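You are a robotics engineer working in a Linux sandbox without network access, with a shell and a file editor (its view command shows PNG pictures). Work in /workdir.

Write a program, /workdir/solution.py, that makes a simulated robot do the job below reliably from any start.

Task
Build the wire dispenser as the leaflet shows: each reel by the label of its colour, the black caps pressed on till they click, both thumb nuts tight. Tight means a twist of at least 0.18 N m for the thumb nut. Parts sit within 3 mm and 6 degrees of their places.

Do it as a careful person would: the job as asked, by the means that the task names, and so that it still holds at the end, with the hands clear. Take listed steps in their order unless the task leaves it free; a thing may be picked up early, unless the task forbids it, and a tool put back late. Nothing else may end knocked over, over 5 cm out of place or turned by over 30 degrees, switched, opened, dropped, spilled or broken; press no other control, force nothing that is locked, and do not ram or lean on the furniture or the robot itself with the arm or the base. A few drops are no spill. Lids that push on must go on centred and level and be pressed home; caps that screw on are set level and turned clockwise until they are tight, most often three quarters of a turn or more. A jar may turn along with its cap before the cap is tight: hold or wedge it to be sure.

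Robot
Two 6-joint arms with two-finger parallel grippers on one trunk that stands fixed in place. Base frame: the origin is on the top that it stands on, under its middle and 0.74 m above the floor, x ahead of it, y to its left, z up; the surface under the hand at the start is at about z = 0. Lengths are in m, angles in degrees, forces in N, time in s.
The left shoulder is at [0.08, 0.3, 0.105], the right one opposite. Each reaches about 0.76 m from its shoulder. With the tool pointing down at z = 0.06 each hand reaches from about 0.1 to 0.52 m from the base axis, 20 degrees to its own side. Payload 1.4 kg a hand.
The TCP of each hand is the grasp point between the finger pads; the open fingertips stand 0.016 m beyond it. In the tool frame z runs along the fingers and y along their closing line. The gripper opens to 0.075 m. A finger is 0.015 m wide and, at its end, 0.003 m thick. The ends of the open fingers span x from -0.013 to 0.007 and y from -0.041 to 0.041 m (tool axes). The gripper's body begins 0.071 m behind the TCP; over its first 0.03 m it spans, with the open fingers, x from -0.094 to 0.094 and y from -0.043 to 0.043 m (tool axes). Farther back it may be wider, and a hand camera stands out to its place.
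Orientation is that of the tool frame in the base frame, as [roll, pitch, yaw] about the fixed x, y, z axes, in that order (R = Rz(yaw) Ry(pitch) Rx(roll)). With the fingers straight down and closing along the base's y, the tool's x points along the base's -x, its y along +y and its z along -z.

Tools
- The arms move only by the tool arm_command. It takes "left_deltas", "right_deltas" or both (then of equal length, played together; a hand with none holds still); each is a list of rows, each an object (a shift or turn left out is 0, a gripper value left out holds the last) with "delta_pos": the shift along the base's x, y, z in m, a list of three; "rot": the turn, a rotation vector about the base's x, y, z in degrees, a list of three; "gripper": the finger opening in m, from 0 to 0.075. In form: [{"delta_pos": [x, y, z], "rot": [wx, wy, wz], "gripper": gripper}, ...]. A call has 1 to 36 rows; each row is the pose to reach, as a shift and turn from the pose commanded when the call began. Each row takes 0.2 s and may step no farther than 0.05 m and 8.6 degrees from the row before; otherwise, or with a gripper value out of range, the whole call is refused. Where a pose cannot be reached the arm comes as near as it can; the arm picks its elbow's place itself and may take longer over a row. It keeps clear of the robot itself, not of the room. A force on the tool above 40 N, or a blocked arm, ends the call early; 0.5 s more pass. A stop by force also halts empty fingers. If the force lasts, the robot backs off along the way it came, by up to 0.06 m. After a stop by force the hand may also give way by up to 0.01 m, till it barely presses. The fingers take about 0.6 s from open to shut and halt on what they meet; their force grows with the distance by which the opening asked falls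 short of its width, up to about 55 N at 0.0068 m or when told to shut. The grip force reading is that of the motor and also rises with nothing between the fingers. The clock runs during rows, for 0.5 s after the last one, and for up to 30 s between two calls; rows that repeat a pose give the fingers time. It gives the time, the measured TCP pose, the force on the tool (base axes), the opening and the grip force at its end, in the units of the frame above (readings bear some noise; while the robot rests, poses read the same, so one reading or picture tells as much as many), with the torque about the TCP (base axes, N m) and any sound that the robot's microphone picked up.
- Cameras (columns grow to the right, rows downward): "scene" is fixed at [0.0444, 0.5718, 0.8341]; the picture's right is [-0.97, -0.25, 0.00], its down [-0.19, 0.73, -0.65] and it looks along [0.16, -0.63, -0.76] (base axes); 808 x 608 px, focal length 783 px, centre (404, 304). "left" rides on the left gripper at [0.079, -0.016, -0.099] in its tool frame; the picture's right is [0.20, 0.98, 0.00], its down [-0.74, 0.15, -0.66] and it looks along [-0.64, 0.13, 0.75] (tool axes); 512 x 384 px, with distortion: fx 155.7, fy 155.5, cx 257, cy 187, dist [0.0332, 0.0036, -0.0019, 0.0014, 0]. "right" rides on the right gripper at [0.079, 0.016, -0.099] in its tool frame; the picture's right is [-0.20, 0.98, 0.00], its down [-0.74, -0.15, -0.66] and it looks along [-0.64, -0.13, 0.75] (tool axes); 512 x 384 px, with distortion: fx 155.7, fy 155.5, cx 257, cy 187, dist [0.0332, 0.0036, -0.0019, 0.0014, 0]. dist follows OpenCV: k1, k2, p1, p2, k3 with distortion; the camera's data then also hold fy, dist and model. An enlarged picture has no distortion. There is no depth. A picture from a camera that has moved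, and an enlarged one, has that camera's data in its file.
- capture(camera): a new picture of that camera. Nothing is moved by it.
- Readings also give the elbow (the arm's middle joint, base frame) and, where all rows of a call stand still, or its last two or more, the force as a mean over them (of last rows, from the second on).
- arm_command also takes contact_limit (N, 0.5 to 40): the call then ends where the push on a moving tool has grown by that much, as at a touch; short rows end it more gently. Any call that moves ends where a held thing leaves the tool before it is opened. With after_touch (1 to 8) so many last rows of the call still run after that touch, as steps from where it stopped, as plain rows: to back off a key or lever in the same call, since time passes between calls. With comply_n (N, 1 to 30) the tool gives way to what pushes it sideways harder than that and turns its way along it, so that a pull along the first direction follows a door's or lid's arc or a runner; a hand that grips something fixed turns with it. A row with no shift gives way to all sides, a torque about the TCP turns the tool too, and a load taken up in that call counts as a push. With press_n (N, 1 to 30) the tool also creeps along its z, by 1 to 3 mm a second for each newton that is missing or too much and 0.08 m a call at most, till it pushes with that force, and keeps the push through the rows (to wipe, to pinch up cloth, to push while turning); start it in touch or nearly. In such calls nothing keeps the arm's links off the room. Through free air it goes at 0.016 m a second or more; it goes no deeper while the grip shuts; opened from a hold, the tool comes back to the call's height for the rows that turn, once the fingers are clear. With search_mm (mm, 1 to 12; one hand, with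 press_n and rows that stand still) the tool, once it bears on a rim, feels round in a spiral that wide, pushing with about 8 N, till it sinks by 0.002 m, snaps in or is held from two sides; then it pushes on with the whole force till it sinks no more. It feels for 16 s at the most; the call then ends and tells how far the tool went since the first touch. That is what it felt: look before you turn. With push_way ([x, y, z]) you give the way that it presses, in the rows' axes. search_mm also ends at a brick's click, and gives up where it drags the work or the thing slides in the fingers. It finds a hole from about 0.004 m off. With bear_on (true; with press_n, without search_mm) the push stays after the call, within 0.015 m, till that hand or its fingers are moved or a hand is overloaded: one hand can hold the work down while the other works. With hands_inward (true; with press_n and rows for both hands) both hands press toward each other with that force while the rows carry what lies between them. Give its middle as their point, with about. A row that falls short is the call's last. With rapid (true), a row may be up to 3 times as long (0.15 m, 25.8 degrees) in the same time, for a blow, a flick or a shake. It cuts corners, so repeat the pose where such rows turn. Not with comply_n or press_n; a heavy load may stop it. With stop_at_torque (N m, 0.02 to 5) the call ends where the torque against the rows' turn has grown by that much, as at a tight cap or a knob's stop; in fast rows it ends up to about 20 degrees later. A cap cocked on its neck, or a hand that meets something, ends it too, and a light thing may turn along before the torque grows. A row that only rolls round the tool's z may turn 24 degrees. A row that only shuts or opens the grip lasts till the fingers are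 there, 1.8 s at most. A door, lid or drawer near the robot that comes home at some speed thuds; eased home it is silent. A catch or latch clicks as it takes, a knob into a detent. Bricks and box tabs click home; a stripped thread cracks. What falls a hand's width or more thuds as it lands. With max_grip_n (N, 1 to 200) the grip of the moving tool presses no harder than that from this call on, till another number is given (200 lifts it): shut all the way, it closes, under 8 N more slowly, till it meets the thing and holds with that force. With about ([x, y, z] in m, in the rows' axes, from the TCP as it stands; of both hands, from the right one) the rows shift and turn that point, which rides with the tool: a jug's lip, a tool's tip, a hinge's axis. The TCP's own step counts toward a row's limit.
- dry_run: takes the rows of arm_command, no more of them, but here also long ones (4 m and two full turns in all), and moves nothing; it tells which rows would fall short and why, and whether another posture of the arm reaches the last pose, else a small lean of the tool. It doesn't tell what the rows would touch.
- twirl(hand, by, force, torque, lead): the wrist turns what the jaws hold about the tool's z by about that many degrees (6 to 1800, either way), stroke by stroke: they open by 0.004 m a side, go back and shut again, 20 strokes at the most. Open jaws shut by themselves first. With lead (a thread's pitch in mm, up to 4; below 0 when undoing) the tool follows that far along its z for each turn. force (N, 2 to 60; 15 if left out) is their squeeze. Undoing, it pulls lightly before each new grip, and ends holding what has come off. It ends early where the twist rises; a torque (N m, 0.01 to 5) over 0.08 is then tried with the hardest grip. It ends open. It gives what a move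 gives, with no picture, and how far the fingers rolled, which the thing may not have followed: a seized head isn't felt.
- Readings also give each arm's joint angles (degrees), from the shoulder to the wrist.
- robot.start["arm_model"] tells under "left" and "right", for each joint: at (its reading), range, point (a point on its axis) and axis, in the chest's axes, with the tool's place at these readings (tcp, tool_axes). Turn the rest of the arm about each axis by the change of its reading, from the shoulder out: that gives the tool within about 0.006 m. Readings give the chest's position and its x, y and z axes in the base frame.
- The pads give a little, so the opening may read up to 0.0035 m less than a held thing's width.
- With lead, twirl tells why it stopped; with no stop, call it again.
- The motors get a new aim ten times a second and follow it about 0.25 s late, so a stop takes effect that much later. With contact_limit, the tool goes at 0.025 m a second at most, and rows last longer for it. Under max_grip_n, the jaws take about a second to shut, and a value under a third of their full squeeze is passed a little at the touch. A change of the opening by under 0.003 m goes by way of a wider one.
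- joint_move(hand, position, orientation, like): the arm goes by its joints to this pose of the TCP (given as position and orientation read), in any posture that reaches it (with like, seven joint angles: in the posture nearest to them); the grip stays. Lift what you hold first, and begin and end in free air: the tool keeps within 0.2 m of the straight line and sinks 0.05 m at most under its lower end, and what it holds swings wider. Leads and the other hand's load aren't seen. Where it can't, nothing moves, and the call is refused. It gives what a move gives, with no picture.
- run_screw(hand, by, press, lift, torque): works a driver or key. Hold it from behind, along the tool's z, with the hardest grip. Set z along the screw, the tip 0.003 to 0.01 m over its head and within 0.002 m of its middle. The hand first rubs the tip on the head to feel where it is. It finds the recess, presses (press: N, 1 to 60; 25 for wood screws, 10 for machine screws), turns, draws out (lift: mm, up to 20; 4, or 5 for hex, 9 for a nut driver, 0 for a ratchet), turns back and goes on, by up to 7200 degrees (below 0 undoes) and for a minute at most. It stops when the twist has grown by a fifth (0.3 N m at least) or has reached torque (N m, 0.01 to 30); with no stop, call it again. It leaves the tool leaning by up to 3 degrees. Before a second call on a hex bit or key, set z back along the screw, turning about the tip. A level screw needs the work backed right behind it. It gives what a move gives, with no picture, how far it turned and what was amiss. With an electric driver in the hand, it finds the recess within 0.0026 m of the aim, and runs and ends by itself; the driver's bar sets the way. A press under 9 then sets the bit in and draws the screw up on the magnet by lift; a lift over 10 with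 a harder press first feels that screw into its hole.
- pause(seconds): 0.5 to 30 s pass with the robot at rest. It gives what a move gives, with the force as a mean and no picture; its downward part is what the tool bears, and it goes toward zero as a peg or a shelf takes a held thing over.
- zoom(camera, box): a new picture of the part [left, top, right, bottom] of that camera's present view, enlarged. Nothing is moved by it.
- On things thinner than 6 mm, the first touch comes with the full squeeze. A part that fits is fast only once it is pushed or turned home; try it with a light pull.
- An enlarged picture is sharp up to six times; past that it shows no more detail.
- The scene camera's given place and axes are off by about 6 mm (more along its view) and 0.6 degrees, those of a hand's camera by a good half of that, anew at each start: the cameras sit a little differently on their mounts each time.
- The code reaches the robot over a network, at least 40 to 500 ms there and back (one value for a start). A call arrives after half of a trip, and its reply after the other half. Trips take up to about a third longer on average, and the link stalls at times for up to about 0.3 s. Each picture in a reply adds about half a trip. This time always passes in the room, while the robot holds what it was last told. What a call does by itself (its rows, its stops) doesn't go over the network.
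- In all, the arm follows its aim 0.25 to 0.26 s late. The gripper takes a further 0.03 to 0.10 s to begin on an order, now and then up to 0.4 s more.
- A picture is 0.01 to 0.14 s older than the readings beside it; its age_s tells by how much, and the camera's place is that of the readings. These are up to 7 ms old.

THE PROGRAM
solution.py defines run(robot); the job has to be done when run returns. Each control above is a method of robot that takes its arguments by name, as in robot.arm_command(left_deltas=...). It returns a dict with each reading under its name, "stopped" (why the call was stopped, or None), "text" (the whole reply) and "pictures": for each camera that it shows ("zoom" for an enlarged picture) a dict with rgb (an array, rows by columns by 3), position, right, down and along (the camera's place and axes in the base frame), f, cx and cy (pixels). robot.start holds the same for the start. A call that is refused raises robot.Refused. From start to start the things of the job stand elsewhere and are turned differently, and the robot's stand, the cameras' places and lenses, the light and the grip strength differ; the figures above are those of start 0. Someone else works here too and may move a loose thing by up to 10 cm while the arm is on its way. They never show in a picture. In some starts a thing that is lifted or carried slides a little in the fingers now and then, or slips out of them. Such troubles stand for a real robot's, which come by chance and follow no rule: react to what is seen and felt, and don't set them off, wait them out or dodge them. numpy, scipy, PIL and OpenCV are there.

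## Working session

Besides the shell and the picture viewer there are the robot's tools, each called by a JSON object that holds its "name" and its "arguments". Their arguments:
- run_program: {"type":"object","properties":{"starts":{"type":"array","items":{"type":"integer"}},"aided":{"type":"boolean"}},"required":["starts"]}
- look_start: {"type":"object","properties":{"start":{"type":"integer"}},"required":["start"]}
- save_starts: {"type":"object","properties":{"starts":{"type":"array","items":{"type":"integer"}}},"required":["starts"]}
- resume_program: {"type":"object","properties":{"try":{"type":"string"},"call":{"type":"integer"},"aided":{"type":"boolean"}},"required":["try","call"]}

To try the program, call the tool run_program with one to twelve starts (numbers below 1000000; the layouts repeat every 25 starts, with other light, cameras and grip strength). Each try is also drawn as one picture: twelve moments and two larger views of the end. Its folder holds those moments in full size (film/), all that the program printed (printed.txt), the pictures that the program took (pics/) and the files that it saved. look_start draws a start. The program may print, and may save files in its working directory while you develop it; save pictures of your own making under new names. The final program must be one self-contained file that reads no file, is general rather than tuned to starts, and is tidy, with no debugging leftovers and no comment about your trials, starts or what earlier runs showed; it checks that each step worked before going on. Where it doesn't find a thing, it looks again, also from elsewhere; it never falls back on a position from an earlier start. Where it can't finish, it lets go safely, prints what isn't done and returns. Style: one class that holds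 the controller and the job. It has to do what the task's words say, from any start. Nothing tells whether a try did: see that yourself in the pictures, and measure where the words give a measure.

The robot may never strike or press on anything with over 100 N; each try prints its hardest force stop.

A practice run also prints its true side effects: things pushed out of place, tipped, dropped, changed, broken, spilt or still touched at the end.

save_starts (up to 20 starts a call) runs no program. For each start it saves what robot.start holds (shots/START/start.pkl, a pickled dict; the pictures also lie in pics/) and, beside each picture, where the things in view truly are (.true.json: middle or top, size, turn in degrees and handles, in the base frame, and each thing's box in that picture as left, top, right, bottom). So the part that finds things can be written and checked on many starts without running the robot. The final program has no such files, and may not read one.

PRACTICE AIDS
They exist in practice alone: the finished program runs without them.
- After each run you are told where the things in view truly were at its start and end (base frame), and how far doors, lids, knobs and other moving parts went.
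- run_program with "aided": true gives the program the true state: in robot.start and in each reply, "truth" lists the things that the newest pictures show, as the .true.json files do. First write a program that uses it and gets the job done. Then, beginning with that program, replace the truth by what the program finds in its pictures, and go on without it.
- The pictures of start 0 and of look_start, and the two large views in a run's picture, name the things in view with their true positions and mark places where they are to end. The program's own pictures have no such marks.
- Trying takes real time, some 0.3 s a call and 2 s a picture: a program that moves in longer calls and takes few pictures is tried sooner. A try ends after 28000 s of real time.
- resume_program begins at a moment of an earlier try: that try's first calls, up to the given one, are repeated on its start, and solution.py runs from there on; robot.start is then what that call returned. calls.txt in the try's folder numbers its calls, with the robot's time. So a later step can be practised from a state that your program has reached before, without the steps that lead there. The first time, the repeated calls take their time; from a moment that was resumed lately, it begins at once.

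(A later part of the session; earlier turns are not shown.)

```bash
cd /workdir; cat src/d_robot.py
```

```text
# ---------------------------------------------------------------- the controller and the job

MAP_STEP = 0.003
MAP = ground_grid((0.35, -0.05), (0.45, 0.75), 0, MAP_STEP)
WORK_AREA = (np.abs(MAP[..., :2] - (0.38, -0.11)) < (0.32, 0.58)).all(-1)
TILES = [box_corners(frame((x, y, 0)), (0.11, 0.12), 0) for x in (0.17, 0.38, 0.59) for y in (-0.57, -0.34, -0.11, 0.12, 0.35)]
LOOKOUTS = [(0.24, -90, 0), (0.24, 90, 0), (0.24, 0, -5), (0.33, 0, 8), (0.38, 0, 25), (0.38, 0, 38)]      # distance, swing, lean
SURE = 0.78                                 # a part that scores more than this is taken to be there


def map_cells(points):
    return tuple(np.clip(np.round((points - MAP[0, 0])[:, :2] / MAP_STEP), 0, np.subtract(MAP.shape[:2], 1)).astype(int).T)


class DispenserBuilder:
    """Drives the robot through the leaflet's steps.  A step that cannot be done raises RuntimeError."""

    def __init__(self, robot):
        self.robot, self.reading = robot, robot.start
        self.arms = {hand: self.describe_arm(hand) for hand in HANDS}
        self.lenses = {name: make_view(picture, np.eye(4)) for name, picture in robot.start["pictures"].items()}
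        self.scene_pose = picture_pose(robot.start["pictures"]["scene"])
        self.tables = {}                    # the table's colour in each camera
        self.base = self.base_guess = None
        self.labels = tuple(REELS)          # the labels' colours from left to right, once they are read
        self.sightings = []                 # hand camera fits of the base, for calibration
        self.bare = np.zeros(MAP.shape[:2], bool)       # where bare table has been seen
        self.loose = []                     # parts believed to lie about
        self.decoys = []                    # places where a closer look showed no part
        self.fitted = []                    # parts that sit on the base
        self.fallen = set()                 # the names of parts that have slipped from the fingers
        self.held = None
        self.clicked = False                # whether the present part has been heard to snap on
        self.clicks = 0                     # how many caps have been heard to snap on and not to pop off again

    # ------------------------------------------------------------ readings and motion

    def describe_arm(self, hand):
        """The arm's kinematic model and camera mount as given, with no corrections yet."""
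        model, chest = self.robot.start["arm_model"][hand], np.array(self.robot.start["chest position"])
        axes = np.array(model["axis"])[JOINTS]
        home = frame(model["tcp"] + chest, Rotation.from_matrix(np.array(model["tool_axes"]).T).as_matrix())
        mount = np.linalg.inv(home) @ picture_pose(self.robot.start["pictures"][hand])
        return SimpleNamespace(
            axes=axes / np.linalg.norm(axes, axis=1, keepdims=True), points=np.array(model["point"])[JOINTS] + chest,
            home_angles=np.radians(model["at"])[JOINTS], home_pose=home, limits=np.radians(model["range"])[JOINTS],
            given_mount=mount, mount=mount, mount_error=np.zeros(6), offsets=np.zeros(6), tips=None, parked=False)

    def call(self, control, **arguments):
        reply = getattr(self.robot, control)(**arguments)
        if "left_position" in reply:
            self.reading = reply
        heard = reply.get("heard") or ""
        self.clicks += heard.count("snap") - heard.count("pop")
        self.clicked = "snap" in heard or (self.clicked and "pop" not in heard)
        return reply

    def read_pose(self, hand):
        rotation = Rotation.from_euler("xyz", self.reading[hand + "_orientation"], degrees=True)
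        return frame(self.reading[hand + "_position"], rotation.as_matrix())

    def true_angles(self, hand, pose=None):
        """Calibrated joint angles.  They come from the pose, which is read more finely than they are."""
        arm, coarse = self.arms[hand], np.radians(self.reading[hand + "_joint angles"])[JOINTS]
        angles = inverse(arm, self.read_pose(hand) if pose is None else pose, coarse)
        return (coarse if angles is None else angles) + arm.offsets

    def tool(self, hand):
        return forward(self.arms[hand], self.true_angles(hand))[0]

    def opening(self, hand):
        return self.reading[hand + "_width"]

    def path_through(self, hand, poses, stride):
        """Poses, as the arm reads them, that lead through true poses and never dip below a straight line."""
        arm, angles = self.arms[hand], self.true_angles(hand)
        path = [forward(arm, angles - arm.offsets)[0]]
        for pose in poses:
            here, goal = forward(arm, angles)[0], nearest_angles(arm, pose)
            straight, count = (forward(arm, goal)[0] - here)[:3, 3], 1
            while True:
                steps = [path[-1]]
                for share in np.arange(1, count + 1) / count:
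                    between = angles + share * (goal - angles)
                    error = here[:3, 3] + share * straight - forward(arm, between)[0][:3, 3]
                    error = error if np.linalg.norm(straight) < 0.13 else UP * max(error[2], 0)
                    steps.append(frame(error) @ forward(arm, between - arm.offsets)[0])
                excess = max(max(np.linalg.norm((b - a)[:3, 3]) / stride, angle_between(a, b) / 8) for a, b in zip(steps, steps[1:]))
                if excess <= 1 and (count > 1 or np.abs(goal - angles).max() < 0.5):
                    break
                count = int(count * max(excess, 1)) + 1
            path, angles = path + steps[1:], goal
        return path

    def move(self, hand, *poses, opening=None, stride=0.04, exact=False, **options):
        """Moves through the poses.

        An exact move ends with every joint turning its usual way, so that friction holds the
        tool back by the same amount each time and drops out of the next move.
        """
        arm = self.arms[hand]
        arm.parked = False
        if exact:
            goal = nearest_angles(arm, poses[-1])
            poses = (*poses[:-1], *(forward(arm, goal + share * WIND_UP)[0] for share in (1, 1, 0.6, 0.3, 0.1, 0)))
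        path = self.path_through(hand, poses, stride)
        path += path[-1:] * 3                   # gives the soft joints time to arrive
        for first in range(0, len(path) - 1, 36):
            rows = rows_along(path[first:first + 37])
            if opening is not None:
                rows[0]["gripper"] = float(opening)
            reply = self.call("arm_command", **{hand + "_deltas": rows}, **options)
            if reply["stopped"] or "out of reach" in reply["text"]:
                break
        return reply

    def miss(self, hand, pose):
        """Where the fingertips are, from where the pose puts them."""
        return place(self.tool(hand), FINGERTIP) - place(pose, FINGERTIP)

    def settle(self, hand, pose, tolerance, tries=3):
        """Comes down on a pose in free air; tells whether the fingertips ended near it."""
        for _ in range(tries):
            self.move(hand, pose, stride=0.02, exact=True)
            trace("    settle", (self.miss(hand, pose) * 1000).round(1))
            if np.linalg.norm(self.miss(hand, pose) * [1, 1, 0.5]) < tolerance:
                break
        return np.linalg.norm(self.miss(hand, pose)) < 0.004

    def grip(self, hand, opening, force=GRIP_FORCE):
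        return self.call("arm_command", **{hand + "_deltas": [{"gripper": float(opening)}]}, max_grip_n=force)

    def overhead(self, hand, pose, height, farthest=1.0):
        """The pose with its fingertips at this height at least, changed so that the arm takes it with ease."""
        arm = self.arms[hand]
        distance = distance_of(arm, pose[:3, 3])
        pose = raised(outwards(arm, pose, np.clip(distance, 0.24, farthest) - distance), max(height - place(pose, FINGERTIP)[2], 0))
        while distance_of(arm, pose[:3, 3]) > 0.3 and not reaches(arm, pose):
            pose = outwards(arm, pose, -0.008)
        return forward(arm, within_limits(arm, inverse(arm, pose)))[0]

    def travel(self, hand, pose, opening=None, height=0.09):
        """Goes up, across and down to the pose, with the other arm out of the way."""
        self.park(HANDS[1 - HANDS.index(hand)])
        self.swing(hand, pose, opening, height)

    def swing(self, hand, pose, opening, height):
        """Goes to the pose by way of this height, a second time if it was stopped short."""
        for _ in range(2):
            here = self.tool(hand)
            way = [self.overhead(hand, end, height) for end in (here, pose)]
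            if np.linalg.norm(here[:2, 3] - pose[:2, 3]) > 0.1:
                way[1:1] = [self.overhead(hand, end, height, 0.4) for end in (here, pose)]
            self.move(hand, *way, pose, opening=opening, exact=True)
            if np.linalg.norm(self.miss(hand, pose)) < 0.02 or self.lost_grip():
                break

    def park(self, hand):
        """Takes an arm to its own side, clear of the work and of the scene camera's view."""
        arm = self.arms[hand]
        if not arm.parked:
            heading = 110.0 * np.sign(arm.points[0, 1])
            spot = place(level_frame(arm.points[0] * [1, 1, 0], heading), (0.35, 0, 0.15))
            self.swing(hand, frame(spot, tool_rotation(heading, 10)), None, 0.11)
            arm.parked = True

    # ------------------------------------------------------------ looking

    def look(self, camera, points=None):
        """A view with the camera's true pose; enlarged around the points, if any are given."""
        if points is None:
            picture = self.call("capture", camera=camera)["pictures"][camera]
        else:
            lens = self.lenses[camera]
            lens.pose = self.camera_pose(camera)
            size, pixels = np.array(lens.rgb.shape[1::-1]), project(lens, np.asarray(points).reshape(-1, 3))
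            low, high = np.clip(pixels.min(0), 0, size), np.clip(pixels.max(0), 0, size)
            half = size / 2 * np.clip(((high - low) / size).max(), 1 / 6, 0.95)
            middle = np.clip((low + high) / 2, half, size - half)
            box = np.r_[middle - half, middle + half].round().astype(int).tolist()
            picture = self.call("zoom", camera=camera, box=box)["pictures"]["zoom"]
        view = make_view(picture, self.camera_pose(camera, picture))
        if camera in HANDS:
            view.angles = self.true_angles(camera, self.pictured_pose(camera, picture)) - self.arms[camera].offsets
        if self.tables.get(camera) is None and points is None:
            grid = ground_grid((0.3, view.pose[1, 3] if camera in HANDS else 0), (0.2, 0.35), 0, 0.005)
            self.tables[camera] = table_colour(top_view(view, grid))
        return view

    def pictured_pose(self, hand, picture):
        return picture_pose(picture) @ np.linalg.inv(self.arms[hand].given_mount)

    def camera_pose(self, camera, picture=None):
        if camera not in HANDS:
            return self.scene_pose
        arm = self.arms[camera]
        return forward(arm, self.true_angles(camera, picture and self.pictured_pose(camera, picture)))[0] @ arm.mount

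    def look_over(self, point):
        """Brings the nearer hand's camera high over a point of the table; returns that hand."""
        hand = min(HANDS, key=lambda name: abs(distance_of(self.arms[name], point) - 0.3))
        arm = self.arms[hand]
        distance, azimuth = distance_of(arm, point), azimuth_of(arm, point)
        pose = frame(np.r_[point[:2], 0.14], tool_rotation(azimuth, np.interp(distance, (0.3, 0.6), (4, 25))))
        self.travel(hand, self.overhead(hand, pose, 0.12, 0.38), FULL_OPENING)
        return hand

    # ------------------------------------------------------------ the base and calibration

    def base_views(self):
        """Ever more views in which to look for the base, each with its camera."""
        yield "scene", self.look("scene")
        for y in (-0.2, 0.0, -0.4, 0.2):
            yield "scene", self.look("scene", box_corners(frame((0.38, y, 0)), (0.15, 0.22), 0))
        for x, y in itertools.product((0.38, 0.28), (-0.15, 0.1, -0.35)):
            hand = self.look_over(np.array((x, y)))
            yield hand, self.look(hand)

    def find_base(self):
        """Finds the base and the order of its labels; returns the scene camera's view of it, if it has one."""
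        orders = list(itertools.permutations(REELS))
        for camera, wide in self.base_views():
            if self.tables[camera] is None:
                continue
            near, _ = match_base(wide, self.tables[camera], (0.38, -0.05), (0.15, 0.4), range(-30, 31, 5), orders)
            view = self.look(camera, box_corners(near, np.add(BASE_HALF, 0.02), 0))
            fit = locate_base([view], self.tables[camera], near, orders)
            trace("base", camera, fit.labels, fit.on_edge.sum(), round(fit.on_edge.mean(), 2), fit.pose[:3, 3], yaw_of(fit.pose))
            if fit.on_edge.mean() > 0.55:
                self.labels = fit.labels
                self.base = self.base_guess = level_frame(np.r_[fit.pose[:2, 3], BASE_TOP], yaw_of(fit.pose))
                return np.linalg.inv(fit.pose) @ view.pose if camera == "scene" else None
        raise RuntimeError("the dispenser's base was not found")

    def sight_base(self, hand, views, rough=False):
        """The fit of the base to these views of one moment, or None if they show too little of it."""
        shape, pivot = base_outline(self.labels), place(views[0].pose @ np.linalg.inv(self.arms[hand].mount), FINGERTIP)
        if rough:
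            guess = locate_base(views, self.tables[hand], self.base, [self.labels]).pose
            fit = fit_outline(views, shape, guess, pivot, [0.01] * 3 + [0.06] * 3, (0.003, 0.002, 0.001, 0.001))
        else:
            fit = fit_outline(views, shape, self.base, pivot, [0.002] * 3 + [0.006] * 3, (0.007, 0.005, 0.003, 0.002, 0.001, 0.001))
        spread = np.sqrt(np.diag(fit.covariance))
        trace("sight", hand, fit.on_edge.sum(), fit.on_edge[-112:].sum(), (spread * 1000).round(2), (fit.step[:3] * 1000).round(1), np.degrees(fit.step[3:]).round(2))
        return fit if fit.on_edge.sum() > (130 if rough else 50) and spread[:3].max() < 0.003 else None

    def solve_calibration(self):
        """Fits the base's pose, the joints' offsets and the cameras' mounts to all that was seen."""
        doubt = np.r_[0.015, 0.015, 0.0005, 0.03, np.tile([0.03] * 6 + [0.005] * 6, 2)]
        for _ in range(4):
            origin = self.base[:3, 3]
            state = np.concatenate([origin - self.base_guess[:3, 3], [np.radians(yaw_of(self.base) - yaw_of(self.base_guess))]]
                                   + [np.r_[arm.offsets, arm.mount_error] for arm in self.arms.values()])
            information, pull = np.diag(doubt ** -2), -state / doubt ** 2
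            for first, (hand, arm) in zip((4, 16), self.arms.items()):
                for sighting in (sighting for sighting in self.sightings if sighting.hand == hand):
                    tool, axes, points = forward(arm, sighting.angles + arm.offsets)
                    tip, gap = place(tool, FINGERTIP), self.base @ sighting.camera @ np.linalg.inv(tool @ arm.mount)
                    error = np.r_[place(gap, tip) - tip, turn_vector(gap[:3, :3])]
                    jacobian = np.zeros((6, len(state)))
                    jacobian[:3, :3], jacobian[:, 3] = -np.eye(3), -np.r_[np.cross(UP, tip - origin), UP]
                    jacobian[:, first:first + 12] = np.c_[joint_twists(axes, points, tip), np.kron(np.eye(2), tool[:3, :3])]
                    weight = sighting.weight / (1 + error @ sighting.weight @ error / 20)
                    information += jacobian.T @ weight @ jacobian
                    pull += jacobian.T @ weight @ error
                if arm.tips is not None:
                    shift = np.arange(first + 6, first + 9)
                    information[shift, shift] += 0.0003 ** -2
                    pull[shift] += (FINGERTIP - place(arm.mount, arm.tips)) / 0.0003 ** 2
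            step = np.linalg.solve(information, pull)
            self.base = nudged(self.base, np.r_[step[:3], UP * step[3]], origin)
            for arm, change in zip(self.arms.values(), step[4:].reshape(2, 12)):
                arm.offsets, arm.mount_error = arm.offsets + change[:6], arm.mount_error + change[6:]
                arm.mount = nudged(arm.mount, change[6:], FINGERTIP)

    def calibration_poses(self, hand):
        """Varied poses from which the hand camera sees the whole base."""
        arm, middle, poses = self.arms[hand], self.base[:3, 3], []
        for back, side, swing, lean in ((0.06, 0, 0, 5), (0.02, 0.06, -50, 10), (0.02, -0.06, 50, 10), (0.04, 0, 0, 24),
                                        (0.14, 0, 0, -3), (0.07, -0.09, 65, 0), (0.07, 0.09, -65, 0)):
            heading = azimuth_of(arm, middle)
            spot = place(level_frame(middle * [1, 1, 0], heading), (-back, side, 0.12))
            poses.append(self.overhead(hand, frame(spot, tool_rotation(heading + swing, lean)), 0.1))
        return [pose for pose in poses if reaches(arm, pose)]

    def calibrate(self, hand):
        """Learns where the arm and its fingers truly are by looking at the base from several sides."""
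        arm, fingers, seen = self.arms[hand], [], 0
        self.park(HANDS[1 - HANDS.index(hand)])
        for number, pose in enumerate(self.calibration_poses(hand)):
            if number:
                self.move(hand, pose)
            else:
                self.travel(hand, pose, FULL_OPENING)
            wide = self.look(hand)
            views = [self.look(hand, box_corners(self.base, np.add(BASE_HALF, 0.01), 0)), wide]
            fit = self.sight_base(hand, views, rough=True) if self.tables[hand] is not None else None
            if fit is not None:
                seen += 1
                self.sightings.append(SimpleNamespace(
                    hand=hand, angles=wide.angles, camera=np.linalg.inv(fit.pose) @ views[0].pose, wide=wide,
                    weight=np.linalg.inv(fit.covariance + np.diag([0.0005] * 3 + [0.002] * 3) ** 2)))
            if arm.tips is None:
                view = make_view(self.call("zoom", camera=hand, box=[176, 130, 336, 250])["pictures"]["zoom"], arm.given_mount)
                fingers.append(view.rgb)
                view.rgb = np.max(fingers, 0)       # the fingers stay dark while the background changes
                arm.tips = find_fingertips(view, self.opening(hand)) if len(fingers) > 2 else None
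            self.solve_calibration()
        trace("calibrated", hand, np.degrees(arm.offsets).round(2), (arm.mount_error * 1000).round(1), arm.tips is not None and ((place(arm.mount, arm.tips) - FINGERTIP) * 1000).round(1), self.base[:3, 3].round(4), yaw_of(self.base))
        if seen < 3:
            raise RuntimeError(f"the {hand} arm could not be calibrated")

    def get_bearings(self):
        """Ties both arms and all cameras to the dispenser's base, and maps the table."""
        for hand in HANDS:
            self.park(hand)
        scene_from_base = self.find_base()
        for hand in HANDS:
            self.calibrate(hand)
        if scene_from_base is not None:
            self.scene_pose = self.base @ scene_from_base
        for sighting in self.sightings:
            sighting.wide.pose = self.base @ sighting.camera
            self.note_bare_table(sighting.hand, sighting.wide)
        self.survey()
```

```bash
cd /workdir; sed -n 1,330p src/e_job.py
```

```text
    # ------------------------------------------------------------ the map of the table

    def note_bare_table(self, camera, view):
        eye = view.pose[:3, 3]
        steep = np.linalg.norm(MAP[..., :2] - eye[:2], axis=-1) < 1.7 * eye[2]
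        bare = (likeness(BARE_TABLE, top_view(view, MAP), self.tables[camera]) > 0.6) & steep
        self.bare |= cv2.morphologyEx(bare.astype(np.uint8), cv2.MORPH_OPEN, np.ones((3, 3))) > 0

    def over_base(self, points, margin=0.0):
        return (np.abs(place(np.linalg.inv(self.base), points)[..., :2]) < np.add(BASE_HALF, margin)).all(-1)

    def relief(self):
        """How high the dispenser, as far as it is built, stands on each cell of the map."""
        relief = self.over_base(MAP, 0.003) * self.base[2, 3]
        for points, radius, top in ((SPINDLES, 0.006, SPINDLE_TOP), (PINS, 0.004, PIN_TOP),
                                    (STUDS, COLLAR_RADIUS, COLLAR_TOP), (STUDS, 0.004, STUD_TOP)):
            for point in place(self.base, [(x, y, top) for x, y in points]):
                relief[np.linalg.norm(MAP[..., :2] - point[:2], axis=-1) < radius] = point[2]
        return np.max([relief] + [covers(part.kind, part.pose, MAP, 0.001) * top_of(part) for part in self.fitted], 0)

    def heights(self, ignored=None):
        """How high things may stand on each cell of the map, leaving out one part."""
        heights = np.where(self.bare, 0.0, 0.03)
        rise = np.zeros(MAP.shape[1])
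        for row in np.flatnonzero(MAP[:, 0, 0] > self.base[0, 3] + 0.135):      # a leaflet leans there
            rise = np.where(self.bare[row], 0, rise + 1.9 * MAP_STEP)
            heights[row] = np.maximum(heights[row], np.minimum(rise, 0.25))
        heights[self.over_base(MAP, 0.003)] = 0
        for part in self.loose:
            if part.score > 0.75 and part is not ignored:
                heights = np.maximum(heights, covers(part.kind, part.pose, MAP, 0.001) * top_of(part))
        if ignored is not None:
            heights[covers(ignored.kind, ignored.pose, MAP, 0.008) & ~self.over_base(MAP)] = 0
        return np.maximum(heights, self.relief()).astype(np.float32)

    def crowding(self, ignored=None):
        """A function that tells how badly points of the hand would run into things, or graze them."""
        heights = self.heights(ignored)
        layers = [(weight, cv2.dilate(heights, cv2.getStructuringElement(cv2.MORPH_ELLIPSE, (size, size))))
                  for weight, size in ((60, 3), (6, 7), (2, 11))]

        def cost(points):
            cells = map_cells(points)
            return sum(weight * np.linalg.norm(np.clip(layer[cells] - points[:, 2], 0, 0.015)) for weight, layer in layers)

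        return cost

    def above_things(self, pose, opening):
        """The tool pose, raised as far as it takes for the hand to clear the dispenser and any loose part."""
        points, relief = place(pose, hand_points(opening)), cv2.dilate(np.maximum(self.relief(), 0.03), np.ones((5, 5)))
        return raised(pose, np.max(relief[map_cells(points)] + 0.005 - points[:, 2], initial=0))

    def spot(self, camera, view, kind, centre, half):
        """The parts of one kind that a view shows loose: flat on the table or, after a fall, anyhow."""
        floors, relief, found, table = {0.0, kind.rest}, None, [], self.tables[camera]
        if kind.name in self.fallen and self.over_base(np.r_[centre[:2], 0], max(half)):
            floors |= {BASE_TOP} | {round(top_of(part), 3) for part in self.fitted if part.kind.radius > 0.015}
            relief = self.relief()
        for floor in floors:
            for part in spot_parts(view, table, kind, centre, half, floor, 0.003 if kind.length else 0.002):
                if floor > BASE_TOP:
                    rests = abs(relief[covers(kind, part.pose, MAP, -0.003)].max(initial=0) - floor) < 0.002
                else:
                    rests = self.over_base(part.pose[:3, 3]) == (floor == BASE_TOP)
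                found += [part] if rests else []
        if kind.name in self.fallen and kind.wide:
            grid = ground_grid(centre, np.add(half, kind.radius), 0.024, 0.002)
            middles = spot_patches(view, table, kind, grid, self.shows_fitted(view, kind, grid))
            fits = [locate_leaning(view, table, kind, middle) for middle in middles if self.clear_of_robot(middle)]
            found += [loose_part(fit.kind, fit.pose, 2 * fit.share - 1) for fit in fits if fit.share > 0.72 and fit.kind.pitch > 8]
        return sorted((part for part in found if self.could_be_loose(view, part)), key=lambda part: -part.score)

    def clear_of_robot(self, point):
        return all(distance_of(arm, point) > 0.12 for arm in self.arms.values())

    def shows_fitted(self, view, kind, points):
        """At which points the view shows a part of this kind that is already in its place."""
        eye, shown = view.pose[:3, 3], np.zeros(points.shape[:-1], bool)
        for done in (done for done in self.fitted if done.kind.name == kind.name):
            share = (done.pose[2, 3] + done.kind.middle - eye[2]) / (points - eye)[..., 2:]
            shown |= covers(done.kind, done.pose, eye + (points - eye) * share, 0.003)
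        return shown

    def could_be_loose(self, view, part):
        """False for what would lie too deep or is fitted already, and for the wire on a reel, which passes for small parts."""
        sight = np.linspace(place(part.pose, UP * part.kind.middle), view.pose[:3, 3], 200)
        sunk = part.pose[2, 3] < (BASE_TOP - 0.009 if self.over_base(part.pose[:3, 3], -0.01) else -0.02)
        wire = part.kind.radius < 0.015 and any(covers(done.kind, done.pose, sight[sight[:, 2] < top_of(done) - 0.006], 0.003).any()
                                                for done in self.fitted if done.kind.wide)
        return not (sunk or wire or self.shows_fitted(view, part.kind, sight[0]))

    def remember(self, parts):
        for part in parts:
            twins = [known for known in self.loose if same_part(part, known)]
            if all(part.score > twin.score for twin in twins):
                self.loose = [known for known in self.loose if not any(known is twin for twin in twins)] + [part]

    def forget(self, part):
        self.loose = [known for known in self.loose if known is not part]

    def scan(self, camera, points, kinds):
        """Notes the bare table and the parts that a camera shows among these points, with a closer look at doubtful ones."""
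        low, high = points[:, :2].min(0), points[:, :2].max(0)
        margin = max(extent(kind)[0] for kind in kinds) + 0.005
        view = self.look(camera, points[:, None] + box_corners(frame(), (margin, margin), 0.03))
        self.note_bare_table(camera, view)
        for kind in kinds:
            parts = self.spot(camera, view, kind, (low + high) / 2, (high - low) / 2)
            for rank, part in enumerate(parts):
                score = part.score = part.score - 0.2 * sum(same_part(part, decoy) for decoy in self.decoys)
                if 0.48 < score < 0.9:
                    if rank > 3 or not self.measure_loose(camera, part, 0.7):
                        part.score = min(score, 0.7)
                    elif part.kind is not kind and not kind.wide:       # many things have the outline of a small fallen part
                        part.score = score + 0.1 * (kind.name in self.fallen)
            self.remember(parts)

    def survey(self):
        """Lists the loose parts afresh with the scene camera."""
        for hand in HANDS:
            self.park(hand)
        self.loose = []
        if self.tables["scene"] is not None:
            for tile in TILES:
                self.scan("scene", tile, KINDS)
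        trace("survey", *[f"\n   {kind.name}: " + " ".join(f"{p.score:.2f}@{p.pose[0, 3]:.3f},{p.pose[1, 3]:.3f}" for p in sorted(self.loose, key=lambda p: -p.score) if p.kind.name == kind.name and p.score > 0.55) for kind in KINDS])

    def lookouts(self):
        """Poses from which the hand cameras show the table, each the one that shows most of what is still unseen.

        Each comes with the two halves of what it shows clear of the fingers.
        """
        spots, unseen, lookouts = MAP[WORK_AREA][::17], 1.15 - self.bare[WORK_AREA][::17], []
        for (hand, arm), azimuth, (distance, swing, lean) in itertools.product(self.arms.items(), range(-80, 81, 20), LOOKOUTS):
            position = place(level_frame(arm.points[0] * [1, 1, 0], azimuth), (distance, 0, 0.14))
            pose = self.overhead(hand, frame(position, tool_rotation(azimuth + swing, lean)), 0.12)
            across, down, depth = rays = place(np.linalg.inv(pose @ arm.mount), spots).T
            shown = (np.abs(across) < depth) & (-depth < down) & (down < 0) & (np.linalg.norm(rays, axis=0) < 0.48)
            halves = [spots[half] for half in (shown & (across < 0.01), shown & (across > -0.01)) if half.sum() > 20]
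            if clearance(arm, pose, FULL_OPENING) > 0.03:
                sharpness = shown * np.interp(np.linalg.norm(rays, axis=0), (0.3, 0.48), (1, 0.4))
                lookouts.append(SimpleNamespace(hand=hand, pose=pose, halves=halves, sharpness=sharpness))
        for _ in range(26):
            lookout = lookouts.pop(np.argmax([lookout.sharpness @ unseen for lookout in lookouts]))
            unseen *= 1 - lookout.sharpness
            yield lookout

    def note_fall(self, kind):
        self.fallen.add(kind.name)
        self.survey()

    def search(self, kind):
        """Looks ever more widely for a kind of part; after each look it yields the score that will then do."""
        yield SURE
        for least in (SURE, 0.5):
            self.survey()
            yield least
            for hand in HANDS if kind.name in self.fallen else ():
                for pose in self.calibration_poses(hand)[:3]:
                    self.travel(hand, pose, FULL_OPENING)
                    self.scan(hand, box_corners(self.base, np.add(BASE_HALF, 0.01), 0), [kind])
                    yield least
            for lookout in self.lookouts():
                trace("lookout", lookout.hand, lookout.pose[:3, 3].round(2))
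                self.travel(lookout.hand, lookout.pose, FULL_OPENING)
                for half in lookout.halves:
                    self.scan(lookout.hand, half, [kind])
                yield least
            self.fallen.add(kind.name)

    def likeliest(self, kind, least):
        parts = [part for part in self.loose if part.kind.name == kind.name and part.score > least]
        return [part for part in parts if part.score > min(max(other.score for other in parts) - 0.1, SURE)]

    # ------------------------------------------------------------ planning

    def grasps_at(self, kind, pose, points, crowding):
        """Ways to have a part between the fingers at this pose, each with a cost for these points of the hand."""
        grasps = []
        for hand, lean in itertools.product(HANDS, LEANS):
            if distance_of(self.arms[hand], pose[:3, 3]) > 0.52 + 0.004 * lean:
                continue
            azimuth = azimuth_of(self.arms[hand], pose[:3, 3])
            for swing in wrapped(yaw_of(pose) + np.array([0, 180]) - azimuth) if kind.length else np.arange(-105, 106, 15):
                tool = grasp_pose(kind, pose[:3, 3], azimuth + swing, lean)
                cost = crowding(place(tool, points)) + ((lean - 8) / 50) ** 2 + 0.6 * (lean > 45) + (swing / 220) ** 2
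                grasps.append(SimpleNamespace(hand=hand, lean=lean, swing=swing, heading=azimuth + swing, pose=tool, cost=cost))
        return sorted(grasps, key=lambda grasp: grasp.cost)

    def placings(self, step):
        """For each hand and lean that can do a step, the best way to hold the part on its seat."""
        best, kind, seat = {}, step.kind, self.base @ step.seat
        for grasp in self.grasps_at(kind, seat, hand_points(2 * kind.radius + 0.004), self.crowding()):
            arm, poses = self.arms[grasp.hand], [raised(grasp.pose, up) for up in (step.rise + 0.018, 0)]
            if kind is NUT:
                poses += swept(grasp.pose, seat[:3, 3], -2 * STROKE, 6)
            suits = -20 <= grasp.lean <= 36 if kind is not NUT else grasp.swing == STROKE and abs(grasp.lean) <= 20
            if suits and (grasp.hand, grasp.lean) not in best and all(
                    reaches(arm, outwards(arm, pose, 0.006)) and clearance(arm, pose, kind.opening) > 0.012 for pose in poses):
                best[grasp.hand, grasp.lean] = grasp
        if not best:
            raise RuntimeError(f"the place of the {kind.name} is out of reach")
        least = min(grasp.cost for grasp in best.values())
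        return {key: grasp for key, grasp in best.items() if grasp.cost < least + 0.6}

    def approach(self, hand, kind, pose):
        """Where the hand looks at a part from, and where it then starts down on it."""
        arm, low = self.arms[hand], raised(pose, kind.height - kind.tip_height + 0.005)
        highs = [outwards(arm, raised(low, 0.036 - min(kind.height, 0.02)), out / 100) for out in (0, 1, -1, 2, -2, 3, -3, 4, 6)]
        return next((high for high in highs if clearance(arm, raised(high, 0.006), kind.opening) > 0.012), highs[-1]), low

    def plan_grasp(self, part, placings, near_hand=None):
        """The best grasp that the robot can take.  Setting the part down again costs more, as does changing hands."""
        kind, best, least = part.kind, None, min(placing.cost for placing in placings.values())
        grasps = self.grasps_at(kind, part.pose, np.vstack([hand_points(kind.opening), LINE_OF_SIGHT]), self.crowding(part))
        for grasp in grasps:
            placing = placings.get((grasp.hand, grasp.lean))
            grasp.cost += (0.8 if placing is None else placing.cost - least) + 0.25 * (near_hand not in (None, grasp.hand))
            grasp.cost += 0.3 * sum(failed.hand == grasp.hand and abs(wrapped(failed.heading - grasp.heading, 180)) < 25
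                                    for failed in part.failures)
        for grasp in sorted(grasps, key=lambda grasp: grasp.cost):
            if best is not None and grasp.cost > best.cost:
                break
            arm = self.arms[grasp.hand]
            room = min(clearance(arm, raised(grasp.pose, up), kind.opening) for up in (0, kind.height + 0.008))
            if room > -0.008 and reaches(arm, self.approach(grasp.hand, kind, grasp.pose)[0]):
                stretched = not reaches(arm, outwards(arm, raised(grasp.pose, kind.height), 0.008))
                grasp.cost += 130 * max(0.014 - room, 0) + 0.4 * stretched
                best = grasp if best is None or grasp.cost < best.cost else best
        return best

    # ------------------------------------------------------------ picking up and setting down

    def measure_loose(self, camera, part, least=0.55):
        """Fits a loose part in an enlarged view and notes how it lies; tells whether it is really there."""
        view = self.look(camera, box_corners(part.pose, extent(part.kind) + 0.008, part.kind.height))
        fit = recognise(view, self.tables[camera], part, part.kind.name in self.fallen)
        trace("loose" if least < 0.6 else f"check {camera} {part.score:.2f} w{fit.weakest:.2f}", fit.kind.name, round(fit.share, 2), (fit.pose[:3, 3] * 1000).round(1), ((fit.pose - part.pose)[:3, 3] * 1000).round(1), f"pitch {fit.kind.pitch:.0f}" if fit.kind.pitch else "up" if fit.kind is UPRIGHT[fit.kind.name] else "inverted", round(yaw_of(fit.pose), 1))
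        if fit.share < least or not self.could_be_loose(view, fit):
            return False
        part.kind, part.pose, part.score = fit.kind, fit.pose, 1.0
        return True

    def relocate(self, hand, part):
        """Finds the part under the hand camera, where it was or nearby; tells whether that worked."""
        view, where = self.look(hand), part.pose[:3, 3]
        self.note_bare_table(hand, view)
        others = [known for known in self.loose if known.kind.name == part.kind.name and known is not part and known.score > SURE]
        seen = self.spot(hand, view, UPRIGHT[part.kind.name], where, (0.11, 0.11))
        seen = [new for new in seen if not any(covers(part.kind, other.pose, new.pose[:3, 3], 0.003) for other in others)]
        for new in sorted(seen, key=lambda new: 2 * min(np.linalg.norm(new.pose[:2, 3] - where[:2]), 0.05) - new.score)[:2]:
            if self.measure_loose(hand, new):
                part.kind, part.pose, part.score = new.kind, new.pose, new.score
                return True
        return False

    def pick_up(self, parts, placings):
        """One try at picking up one of these parts, first of all one that lies on the base."""
        plans = [(part, self.plan_grasp(part, placings)) for part in parts]
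        part, grasp = min(plans, key=lambda plan: np.inf if plan[1] is None else plan[1].cost - 9 * self.over_base(plan[0].pose[:3, 3]))
        for _ in range(3):
            if grasp is None or (part.score < SURE and grasp.cost > 1.2):       # a doubtful part is not worth a tight squeeze
                break
            trace("pick", part.kind.name, part.pose[:3, 3].round(3), grasp.hand, round(grasp.heading), grasp.lean, round(grasp.cost, 2), "direct" if (grasp.hand, grasp.lean) in placings else "relay")
            expected, high = part.pose, self.approach(grasp.hand, part.kind, grasp.pose)[0]
            self.travel(grasp.hand, self.above_things(high, part.kind.opening), part.kind.opening)
            if not self.relocate(grasp.hand, part):
                break
            earlier, grasp = grasp, self.plan_grasp(part, placings, grasp.hand)
            if grasp is not None and grasp.hand == earlier.hand and np.linalg.norm(part.pose[:2, 3] - expected[:2, 3]) < 0.03:
                return self.take(part, grasp)
        self.forget(part)
        self.decoys.append(part)

    def take(self, part, grasp):
        """Comes close over a part, looks once more and, if it still lies as it did, lifts it."""
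        kind, hand = part.kind, grasp.hand
        high, low = self.approach(hand, kind, grasp.pose)
        self.move(hand, *([high] if angle_between(self.tool(hand), low) > 6 else []), low, stride=0.02, exact=True)
        hard_to_see = kind.wide and kind is not UPRIGHT[kind.name]
        seen = self.measure_loose(hand, part) or hard_to_see
        turned = part.kind.length and abs(wrapped(yaw_of(part.pose) - grasp.heading, 180)) > 25
        if seen and not turned and same_posture(part.kind, kind) and self.close_on(part, grasp):
            self.forget(part)
        else:
            part.failures.append(grasp)
        self.move(hand, low, high, stride=0.015)

    def close_on(self, part, grasp):
        """Lowers the open fingers round a part and shuts them; tells whether it is now self.held."""
        kind, hand = part.kind, grasp.hand
        heading = grasp.heading + (wrapped(yaw_of(part.pose) - grasp.heading, 180) if kind.length else 0)
        pose = grasp_pose(kind, part.pose[:3, 3], heading, grasp.lean)
        if self.settle(hand, self.approach(hand, kind, pose)[1], 0.001, 2):
            for _ in range(3):
                self.move(hand, pose, stride=0.008)
                trace("    down", (self.miss(hand, pose) * 1000).round(1))
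                if not 0.001 < self.miss(hand, pose)[2] < 0.005:
                    break
        if np.abs(self.miss(hand, pose)).max() < 0.004 and self.miss(hand, pose)[2] < 0.003:
            grip = np.linalg.inv(self.tool(hand)) @ level_frame(part.pose[:3, 3], heading)
            self.held = SimpleNamespace(kind=kind, hand=hand, lean=grasp.lean, grip=frame((0, -grip[1, 3], 0)) @ grip)
            self.grip(hand, 0)
        trace("take", round(grasp.heading), grasp.lean, self.opening(hand), self.reading[hand + "_ft_force"])
        if self.lost_grip():
            self.held = None
            self.grip(hand, kind.opening)
        return self.held is not None

    def lost_grip(self):
        held = self.held
        return held is not None and not 1.56 * held.kind.radius < self.opening(held.hand) < 2 * held.kind.radius + 0.0015

    def let_go(self, lift):
        """Opens the fingers a little and draws them up off the part."""
        held, self.held = self.held, None
        self.grip(held.hand, 2 * held.kind.radius + 0.006)
        pose = raised(self.tool(held.hand), lift)
        self.move(held.hand, pose if reaches(self.arms[held.hand], pose) else self.overhead(held.hand, pose, 0), stride=0.012)

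    def free_spot(self, hands, swings, leans):
        """A spot of free table and a heading for the held part, with room for these leans of the hand.

        If it can be, the spot is one that one of the given hands reaches with ease.
        """
        kind, arm = self.held.kind, self.arms[self.held.hand]
        crowding, points, best = self.crowding(), hand_points(kind.opening), (np.inf, None, None)
        gaps = cv2.distanceTransform((self.heights() == 0).astype(np.uint8), cv2.DIST_L2, 5) * MAP_STEP
        spots, room = MAP[::6, ::6].reshape(-1, 3), gaps[::6, ::6].ravel() - extent(kind)[0]
        strain = np.min([np.abs(distance_of(self.arms[hand], spots) - 0.31) for hand in hands], 0)
```

```bash
cd /workdir; sed -n 331,660p src/e_job.py; cat dev/pj.py
```

```text
        way = np.linalg.norm(spots - self.tool(self.held.hand)[:3, 3], axis=1)
        costs = 4 * np.maximum(strain - 0.05, 0) - 12 * np.minimum(room, 0.045) + 0.3 * way
        in_front = (spots[:, 0] > 0.13) & (spots[:, 0] < 0.5) & (np.abs(spots[:, 1]) < 0.55)
        usable = in_front & (room > 0.012) & (distance_of(arm, spots) > 0.2)
        for index, swing in itertools.product(sorted(np.flatnonzero(usable), key=costs.item), swings):
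            if costs[index] >= best[0]:
                break
            heading = azimuth_of(arm, spots[index]) + swing
            poses = [grasp_pose(kind, spots[index], heading, lean) for lean in leans]
            cost = costs[index] + sum(crowding(place(raised(pose, 0.002), points)) for pose in poses)
            if cost < best[0] and all(clearance(arm, raised(pose, up), kind.opening) > 0.015 for pose in poses for up in (0, 0.04)):
                best = cost, spots[index], heading
        if best[1] is None:
            raise RuntimeError(f"there is no room to set the {kind.name} down")
        trace("aside", np.round(best[0], 2), best[1].round(3), round(best[2]))
        return best[1:]

    def carrying(self, spot, heading, height):
        """The tool pose that has the held part this high over a spot."""
        rotation = tool_rotation(heading, self.held.lean)
        return frame(spot + UP * height - rotation @ self.held.grip[:3, 3], rotation)

    def set_aside(self, hands, swings=(0, -40, 40), leans=()):
        """Carries the held part to free table; returns it as it then lies, or None if it fell."""
        spot, heading = self.free_spot(hands, swings, (self.held.lean, *leans))
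        self.travel(self.held.hand, self.carrying(spot, heading, 0.02))
        if not self.lost_grip():
            self.measure_held()
        return self.set_down(spot, heading)

    def set_down(self, spot, heading):
        """Lowers the held part on a spot and lets go; returns it as it then lies, or None if it fell."""
        held = self.held
        if not self.lost_grip():
            self.move(held.hand, self.carrying(spot, heading, 0.005), stride=0.008)
        if self.lost_grip():
            return None
        self.press(held.hand, 3, 7)
        part = loose_part(held.kind, level_frame(place(self.tool(held.hand), held.grip[:3, 3]) * [1, 1, 0], heading))
        self.remember([part])
        self.let_go(held.kind.height + 0.015)
        return part

    def roll(self, hand, part, heading):
        """Gives a part on free table a quarter turn, far side up; returns it as it then lies, or None."""
        spot, lean = part.pose[:3, 3] * [1, 1, 0], ROLL[0] + 11 * part.kind.wide        # a wide part topples the rest of the way
        self.grip(hand, part.kind.opening)
        self.take(part, SimpleNamespace(hand=hand, lean=lean, heading=heading, pose=grasp_pose(part.kind, spot, heading, lean)))
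        held = self.held
        if held is None or self.lost_grip():
            return None
        self.measure_held()
        rolled = (UPRIGHT if held.kind.pitch else LYING)[held.kind.name]
        held.grip = held.grip @ frame(UP * held.kind.middle, turn([0, np.pi / 2, 0])) @ frame(-UP * rolled.middle)
        held.kind, held.lean = rolled, ROLL[1]
        self.move(hand, self.carrying(spot, heading, 0.02), stride=0.015, exact=True)
        return self.set_down(spot, heading)

    def set_upright(self):
        """Takes the held part, which has fallen over, to free table.  There it drops flat or is rolled the right way up."""
        hand, drops_flat = self.held.hand, 0 < self.held.kind.pitch < 70
        part = self.set_aside({hand}) if drops_flat else self.set_aside({hand}, (-75, 75, -90, 90), ROLL)
        for _ in range(0 if drops_flat else 4):
            if part is not None and part.kind is not UPRIGHT[part.kind.name]:
                part = self.roll(hand, part, yaw_of(part.pose))

    def fetch(self, step):
        """Gets the step's part into a hand that can fit it, by way of the table if need be."""
        kind, placings = step.kind, self.placings(step)
        search = self.search(kind)
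        least = next(search)
        for tries in range(14):
            while not self.likeliest(kind, least):
                least = next(search, None)
                if least is None:
                    raise RuntimeError(f"no loose {kind.name} was found")
            self.pick_up(self.likeliest(kind, least), placings)
            if self.held is not None and not self.lost_grip():
                if tries > 5 and self.held.kind is LABEL_DOWN.get(kind.name):
                    print(f"The {kind.name} would not roll over and stays label down.")
                    self.held.kind = kind
                if self.held.kind is not kind:
                    self.set_upright()
                elif (self.held.hand, self.held.lean) in placings:
                    return placings[self.held.hand, self.held.lean]
                else:
                    self.set_aside({hand for hand, _ in placings})
            if self.lost_grip():
                trace("LOST", kind.name)
                self.let_go(0.01)
                self.note_fall(kind)
        raise RuntimeError(f"no {kind.name} could be picked up")

    # ------------------------------------------------------------ fitting

    def measure_held(self):
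        """Updates how the held part sits in the fingers; tells whether it was seen well."""
        held, kind = self.held, self.held.kind
        view = self.look(held.hand, box_corners(self.tool(held.hand) @ held.grip, extent(kind) + 0.005, kind.height))
        view.pose = self.arms[held.hand].mount

        def behind_fingers(points):
            return (np.abs(points[:, 1]) > 0.8 * kind.radius) & (points[:, 0] < 0.012) & (points[:, 0] > -0.09)

        fit = locate_part(view, kind, held.grip, [0.003, 0.001, 0.003, 0.015, 0.1, 0.015], behind_fingers)
        trace("held", round(fit.share, 2), 0, (fit.pose[:3, 3] * 1000).round(1), ((fit.pose - held.grip)[:3, 3] * 1000).round(1), round(angle_between(fit.pose, held.grip), 1))
        if fit.share > 0.5:
            held.grip = fit.pose
        return fit.share > 0.5

    def seen_seat(self, hand, step):
        """The step's seat as the hand camera sees it just now, for the arm's present readings."""
        near = self.base @ frame((min(step.seat[0, 3], 0) / 2 - 0.005, step.seat[1, 3] * 0.8, 0))
        views = [self.look(hand, box_corners(near, (0.035, 0.07), 0)), self.look(hand)]
        fit = self.sight_base(hand, views)
        drift = self.camera_pose(hand) @ np.linalg.inv(views[0].pose)
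        return drift @ (self.base if fit is None else fit.pose) @ step.seat

    def sight_seat(self, step):
        """How far the held part's seat lies from it, and the tool pose that would put it there."""
        held = self.held
        self.measure_held()
        seat, tool = self.seen_seat(held.hand, step), self.tool(held.hand)
        part = tool @ held.grip
        upright, error = np.cross(part[:3, 2], seat[:3, 2]), seat[:3, 3] - part[:3, 3]
        if held.kind.length:
            upright = upright + UP * np.radians(wrapped(yaw_of(seat) - yaw_of(part), 180))
        elif np.linalg.norm(upright) < np.radians(2.5):
            upright = np.zeros(3)
        seated = nudged(tool, np.r_[error, upright], part[:3, 3])
        if not reaches(self.arms[held.hand], raised(seated, step.rise + 0.005)):
            seated = frame(error) @ tool
        trace("line", (error * 1000).round(1), np.degrees(upright).round(1), self.reading[held.hand + "_ft_force"])
        return SimpleNamespace(height=-error[2], aside=np.linalg.norm(error[:2]) + held.kind.length / 2 * abs(upright[2]), pose=seated)

    def line_up(self, step):
        """Brings the held part's hole just over its post."""
        for tries_left in range(5, -1, -1):
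            sight = self.sight_seat(step)
            if self.lost_grip() or not tries_left or (sight.aside < 0.0008 and sight.height < step.rise + 0.007):
                return sight
            self.settle(self.held.hand, raised(sight.pose, step.rise + 0.004), 0.0005)

    def press(self, hand, force, rows=6, **options):
        down = self.read_pose(hand)[:3, :3] @ self.tool(hand)[:3, :3].T @ -UP
        return self.call("arm_command", **{hand + "_deltas": [{}] * rows}, press_n=force, push_way=down.tolist(), **options)

    def slide_on(self, step, height):
        """Pushes the held part down its post, feeling for the way where it catches; tells whether it went."""
        hand = self.held.hand
        self.press(hand, 5, int(np.clip(height / 0.002, 0, 30)) + 5)
        for tries_left in range(2, -1, -1):
            sight = None if self.lost_grip() else self.sight_seat(step)
            home = sight is not None and sight.height < step.slack and sight.aside < step.play
            if home or self.lost_grip() or not tries_left:
                return home
            self.press(hand, 8, search_mm=5)

    def put_on(self, step):
        """Gets the held part on its post, lifting it off again where it will not go; tells whether it went."""
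        for _ in range(3):
            sight = None if self.lost_grip() else self.line_up(step)
            if self.lost_grip():
                return False
            if self.slide_on(step, sight.height):
                return True
            self.move(self.held.hand, raised(sight.pose, step.rise + 0.008), stride=0.01)
        return False

    def press_cap(self):
        """Presses the held cap ever harder till it clicks."""
        self.grip(self.held.hand, 0, 200)
        for force in (12, 15, 19):
            if not self.clicked and not self.lost_grip():
                self.press(self.held.hand, force, 8)

    def screw_on(self, step):
        """Turns the held nut down its stud; tells whether two strokes in a row were stopped by its twist."""
        hand, stops = self.held.hand, 0
        seat = self.seen_seat(hand, step)[:3, 3]
        start = grasp_pose(NUT, seat + UP * 0.001, azimuth_of(self.arms[hand], seat) + STROKE, self.held.lean)
        for _ in range(18):
            self.grip(hand, 0, NUT_GRIP)
            if self.lost_grip():
                break
            reply = self.move(hand, *swept(self.tool(hand), seat, -2 * STROKE, 30), stop_at_torque=NUT_TORQUE)
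            stops = stops + 1 if "torque grew" in reply["text"] else 0
            trace("  stroke", round(yaw_of(self.tool(hand))), (place(self.tool(hand), FINGERTIP) - seat).round(4) * 1000, self.reading[hand + "_moment"], self.reading[hand + "_ft_force"], self.opening(hand))
            if stops == 2 or self.lost_grip():
                break
            self.grip(hand, NUT.opening)
            back = (yaw_of(start) - yaw_of(self.tool(hand)) + 20) % 360 - 20
            self.move(hand, *swept(start, seat, -back, int(abs(back) / 7) + 1)[::-1], start)
            self.settle(hand, start, 0.0015)
        return stops == 2

    def make_fast(self, step):
        """Presses a cap home or tightens a nut; tells whether the part needs no more of that."""
        holding = self.held is not None and not self.lost_grip()
        if step.kind is CAP:
            if holding:
                self.press_cap()
            return self.clicked
        return step.kind is not NUT or (holding and self.screw_on(step))

    def inspect(self, step, placing):
        """The part that is on the step's post, with its height over the seat; None if there is none."""
        kind, hand = step.kind, placing.hand
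        for second_look in (False, True):
            if second_look or np.linalg.norm(self.miss(hand, placing.pose)[:2]) > 0.02:
                self.travel(hand, raised(placing.pose, step.rise + 0.02), FULL_OPENING)
            seat = self.seen_seat(hand, step)
            view = self.look(hand, box_corners(seat, extent(kind) + 0.006, kind.height + step.rise * second_look))
            fits = [fit_part([view], kind, raised(seat, up), [0.0005, 0.0005, 0.004, 0.02, 0.02, 0.02])
                    for up in np.arange(0, step.rise + 0.002 if second_look else 0.005, 0.004)]
            fit = max(fits, key=lambda fit: fit.share)
            trace("seated", kind.name, round(fit.share, 2), ((fit.pose - seat)[:3, 3] * 1000).round(1), np.degrees(fit.step[3:]).round(1))
            if fit.share > 0.55:
                return SimpleNamespace(kind=kind, pose=fit.pose, height=(fit.pose - seat)[2, 3])
        return None

    def finish(self, step, placing):
        """Works the part home and lets go; tells whether it is then seen in its place, or lost."""
        for _ in range(4):
            fast = self.make_fast(step)
            if self.held is not None:
                self.let_go(step.kind.height + 0.012)
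            part = self.inspect(step, placing)
            if part is None or (fast and part.height < 0.0024):
                return part is not None
            self.grip(placing.hand, step.kind.opening)
            if self.close_on(part, placing):
                self.slide_on(step, part.height)
        raise RuntimeError(f"the {step.kind.name} will not go home")

    def fit(self, step):
        """Does one step of the leaflet, afresh where the part is lost or will not go on."""
        for _ in range(6):
            placing = self.fetch(step)
            self.clicked = False
            self.travel(placing.hand, raised(placing.pose, step.rise + 0.01))
            if not self.put_on(step) and not self.lost_grip():
                self.set_aside({placing.hand})
                if self.held is None:
                    continue
            if self.finish(step, placing):
                self.fitted.append(SimpleNamespace(kind=step.kind, pose=self.base @ step.seat, step=step, placing=placing))
                return
            trace("LOST", step.kind.name)
            self.note_fall(step.kind)
        raise RuntimeError(f"the {step.kind.name} would not go on")

    def secure_caps(self):
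        """If a fitted cap was heard to pop, presses the caps in turn till it has clicked again, or fits it afresh."""
        caps = [done for done in self.fitted if done.kind is CAP]
        for done in caps:
            if self.clicks >= len(caps):
                return
            trace("secure", done.step.seat[:2, 3], self.clicks)
            cap, self.clicked = self.inspect(done.step, done.placing), False
            if cap is None:
                self.fitted = [other for other in self.fitted if other is not done]
                self.note_fall(CAP)
                self.fit(done.step)
                continue
            self.grip(done.placing.hand, CAP.opening)
            if self.close_on(cap, done.placing):
                self.press_cap()
                self.let_go(CAP.height + 0.012)
        if self.clicks < len(caps):
            print("A cap may have come loose.")
            self.clicks = len(caps)

    # ------------------------------------------------------------ the job

    def steps(self):
        """The leaflet's steps.

        rise is how far the post stands over the seat; slack and play are how far over the seat and
        beside it a part may rest that is on its post but not yet fast.
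        """
        def step(kind, point, height, post_top, yaw=0, slack=0.004, play=0.004):
            return SimpleNamespace(kind=kind, seat=level_frame((*point, height), yaw), rise=post_top - height, slack=slack, play=play)

        return ([step(WASHER, point, 0, SPINDLE_TOP) for point in SPINDLES]
                + [step(REELS[colour], point, WASHER.height, SPINDLE_TOP) for colour, point in zip(self.labels, SPINDLES)]
                + [step(CAP, point, SPINDLE_SHOULDER, SPINDLE_TOP, slack=0.006) for point in SPINDLES]
                + [step(ROLLER, point, 0, PIN_TOP) for point in PINS]
                + [step(GUARD, np.mean(STUDS, 0), COLLAR_TOP, STUD_TOP, yaw=90)]
                + [step(NUT, point, COLLAR_TOP + GUARD.height, STUD_TOP, slack=0.0085, play=0.002) for point in STUDS])

    def build(self):
        self.get_bearings()
        for step in self.steps():
            trace("=====", step.kind.name, step.seat[:2, 3], self.reading["time"])
            self.fit(step)
            self.secure_caps()

    def put_away(self):
        """Sets down whatever is still in a hand."""
        if self.held is not None and not self.lost_grip():
            self.set_aside(HANDS)

    def withdraw(self):
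        if self.held is not None:
            self.let_go(0.03)
        for hand in HANDS:
            self.park(hand)

    def work(self):
        """Builds as far as it can, leaves the hands empty and clear, and tells what is not done."""
        for stage in (self.build, self.put_away, self.withdraw):
            try:
                stage()
            except (RuntimeError, np.linalg.LinAlgError, self.robot.Refused) as trouble:
                print(f"Stopped: {trouble}.")
        undone = Counter(step.kind.name for step in self.steps()) - Counter(done.kind.name for done in self.fitted)
        print("Not fitted: " + ", ".join(undone.elements()) + "." if undone else "The wire dispenser is built.")


def run(robot):
    DispenserBuilder(robot).work()
from replay import *
import json
def pics(run):
    return sorted(glob.glob(f'/workdir/runs/{run}/pics/*.png'),key=lambda f:int(f.split('/')[-1].split('_')[0]))
def pic(f):
    p=json.load(open(f[:-3]+'json')); p['rgb']=cv2.imread(f)[...,::-1].copy(); return p
```

```bash
cd /workdir/dev; cat replay.py | head -40; cat mont.py; ls ../runs/030_start407/pics | sed -n '1290,1320p'; cat ../runs/030_start407/pics/707*.json; ls ../runs/030_start407; grep -n "" ../runs/030_start407/calls.txt | sed -n '1,3p'
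```

```text
import pickle,sys,glob,cv2,numpy as np
sys.path.insert(0,'/workdir')
np.set_printoptions(suppress=True,linewidth=200)
def load(run):
    st,L,N=pickle.load(open(f'/workdir/runs/{run}/log.pkl','rb'))
    fs=sorted(glob.glob(f'/workdir/runs/{run}/pics/*.png'),key=lambda f:int(f.split('/')[-1].split('_')[0]))
    fs=[f for f in fs if int(f.split('/')[-1].split('_')[0])>0]
    k=0
    for c,a,r in L:
        for p in r['pictures'].values(): p['file']=fs[k] if k<len(fs) else None; k+=1
    return st,L,N
def rgb(p):
    p=dict(p); p['rgb']=cv2.imread(p['file'])[...,::-1].copy(); return p
class Replay:
    def __init__(s,run): s.start,s.L,s.N=load(run); s.i=0
    def __getattr__(s,name):
        def f(**k):
            c,a,r=s.L[s.i]; s.i+=1
            assert c==name,(s.i,c,name)
            r=dict(r); r['pictures']={n:rgb(p) for n,p in r['pictures'].items()}; return r
        return f
import sys,cv2,numpy as np
def mont(ims,cols,out='/workdir/pics/t.png',w=None,names=None):
    w=w or ims[0].shape[1]; h=int(w*ims[0].shape[0]/ims[0].shape[1])
    ims=[cv2.resize(i,(w,h),interpolation=cv2.INTER_AREA) for i in ims]
    if names:
        for i,n in zip(ims,names): cv2.putText(i,str(n),(4,16),0,0.5,(0,0,255),2)
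    while len(ims)%cols: ims.append(ims[0]*0)
    cv2.imwrite(out,np.vstack([np.hstack(ims[i:i+cols]) for i in range(0,len(ims),cols)]))
if __name__=='__main__':
    fs=sys.argv[3:]
    mont([cv2.imread(f) for f in fs],int(sys.argv[1]),w=int(sys.argv[2]),names=[f.split('/')[-1][:-4] for f in fs])
{"position": [0.2353, -0.2216, 0.2171], "right": [-0.1873, 0.9822, -0.013], "down": [0.7059, 0.1438, 0.6935], "along": [0.683, 0.1207, -0.7203], "f": 171.4, "cx": 257.9, "cy": 195.2, "age_s": 0.021}calls.txt
film
film.png
pics
printed.txt
solution.py
1:1 5.8 s arm_command
2:2 12.2 s arm_command
3:3 12.2 s capture
```

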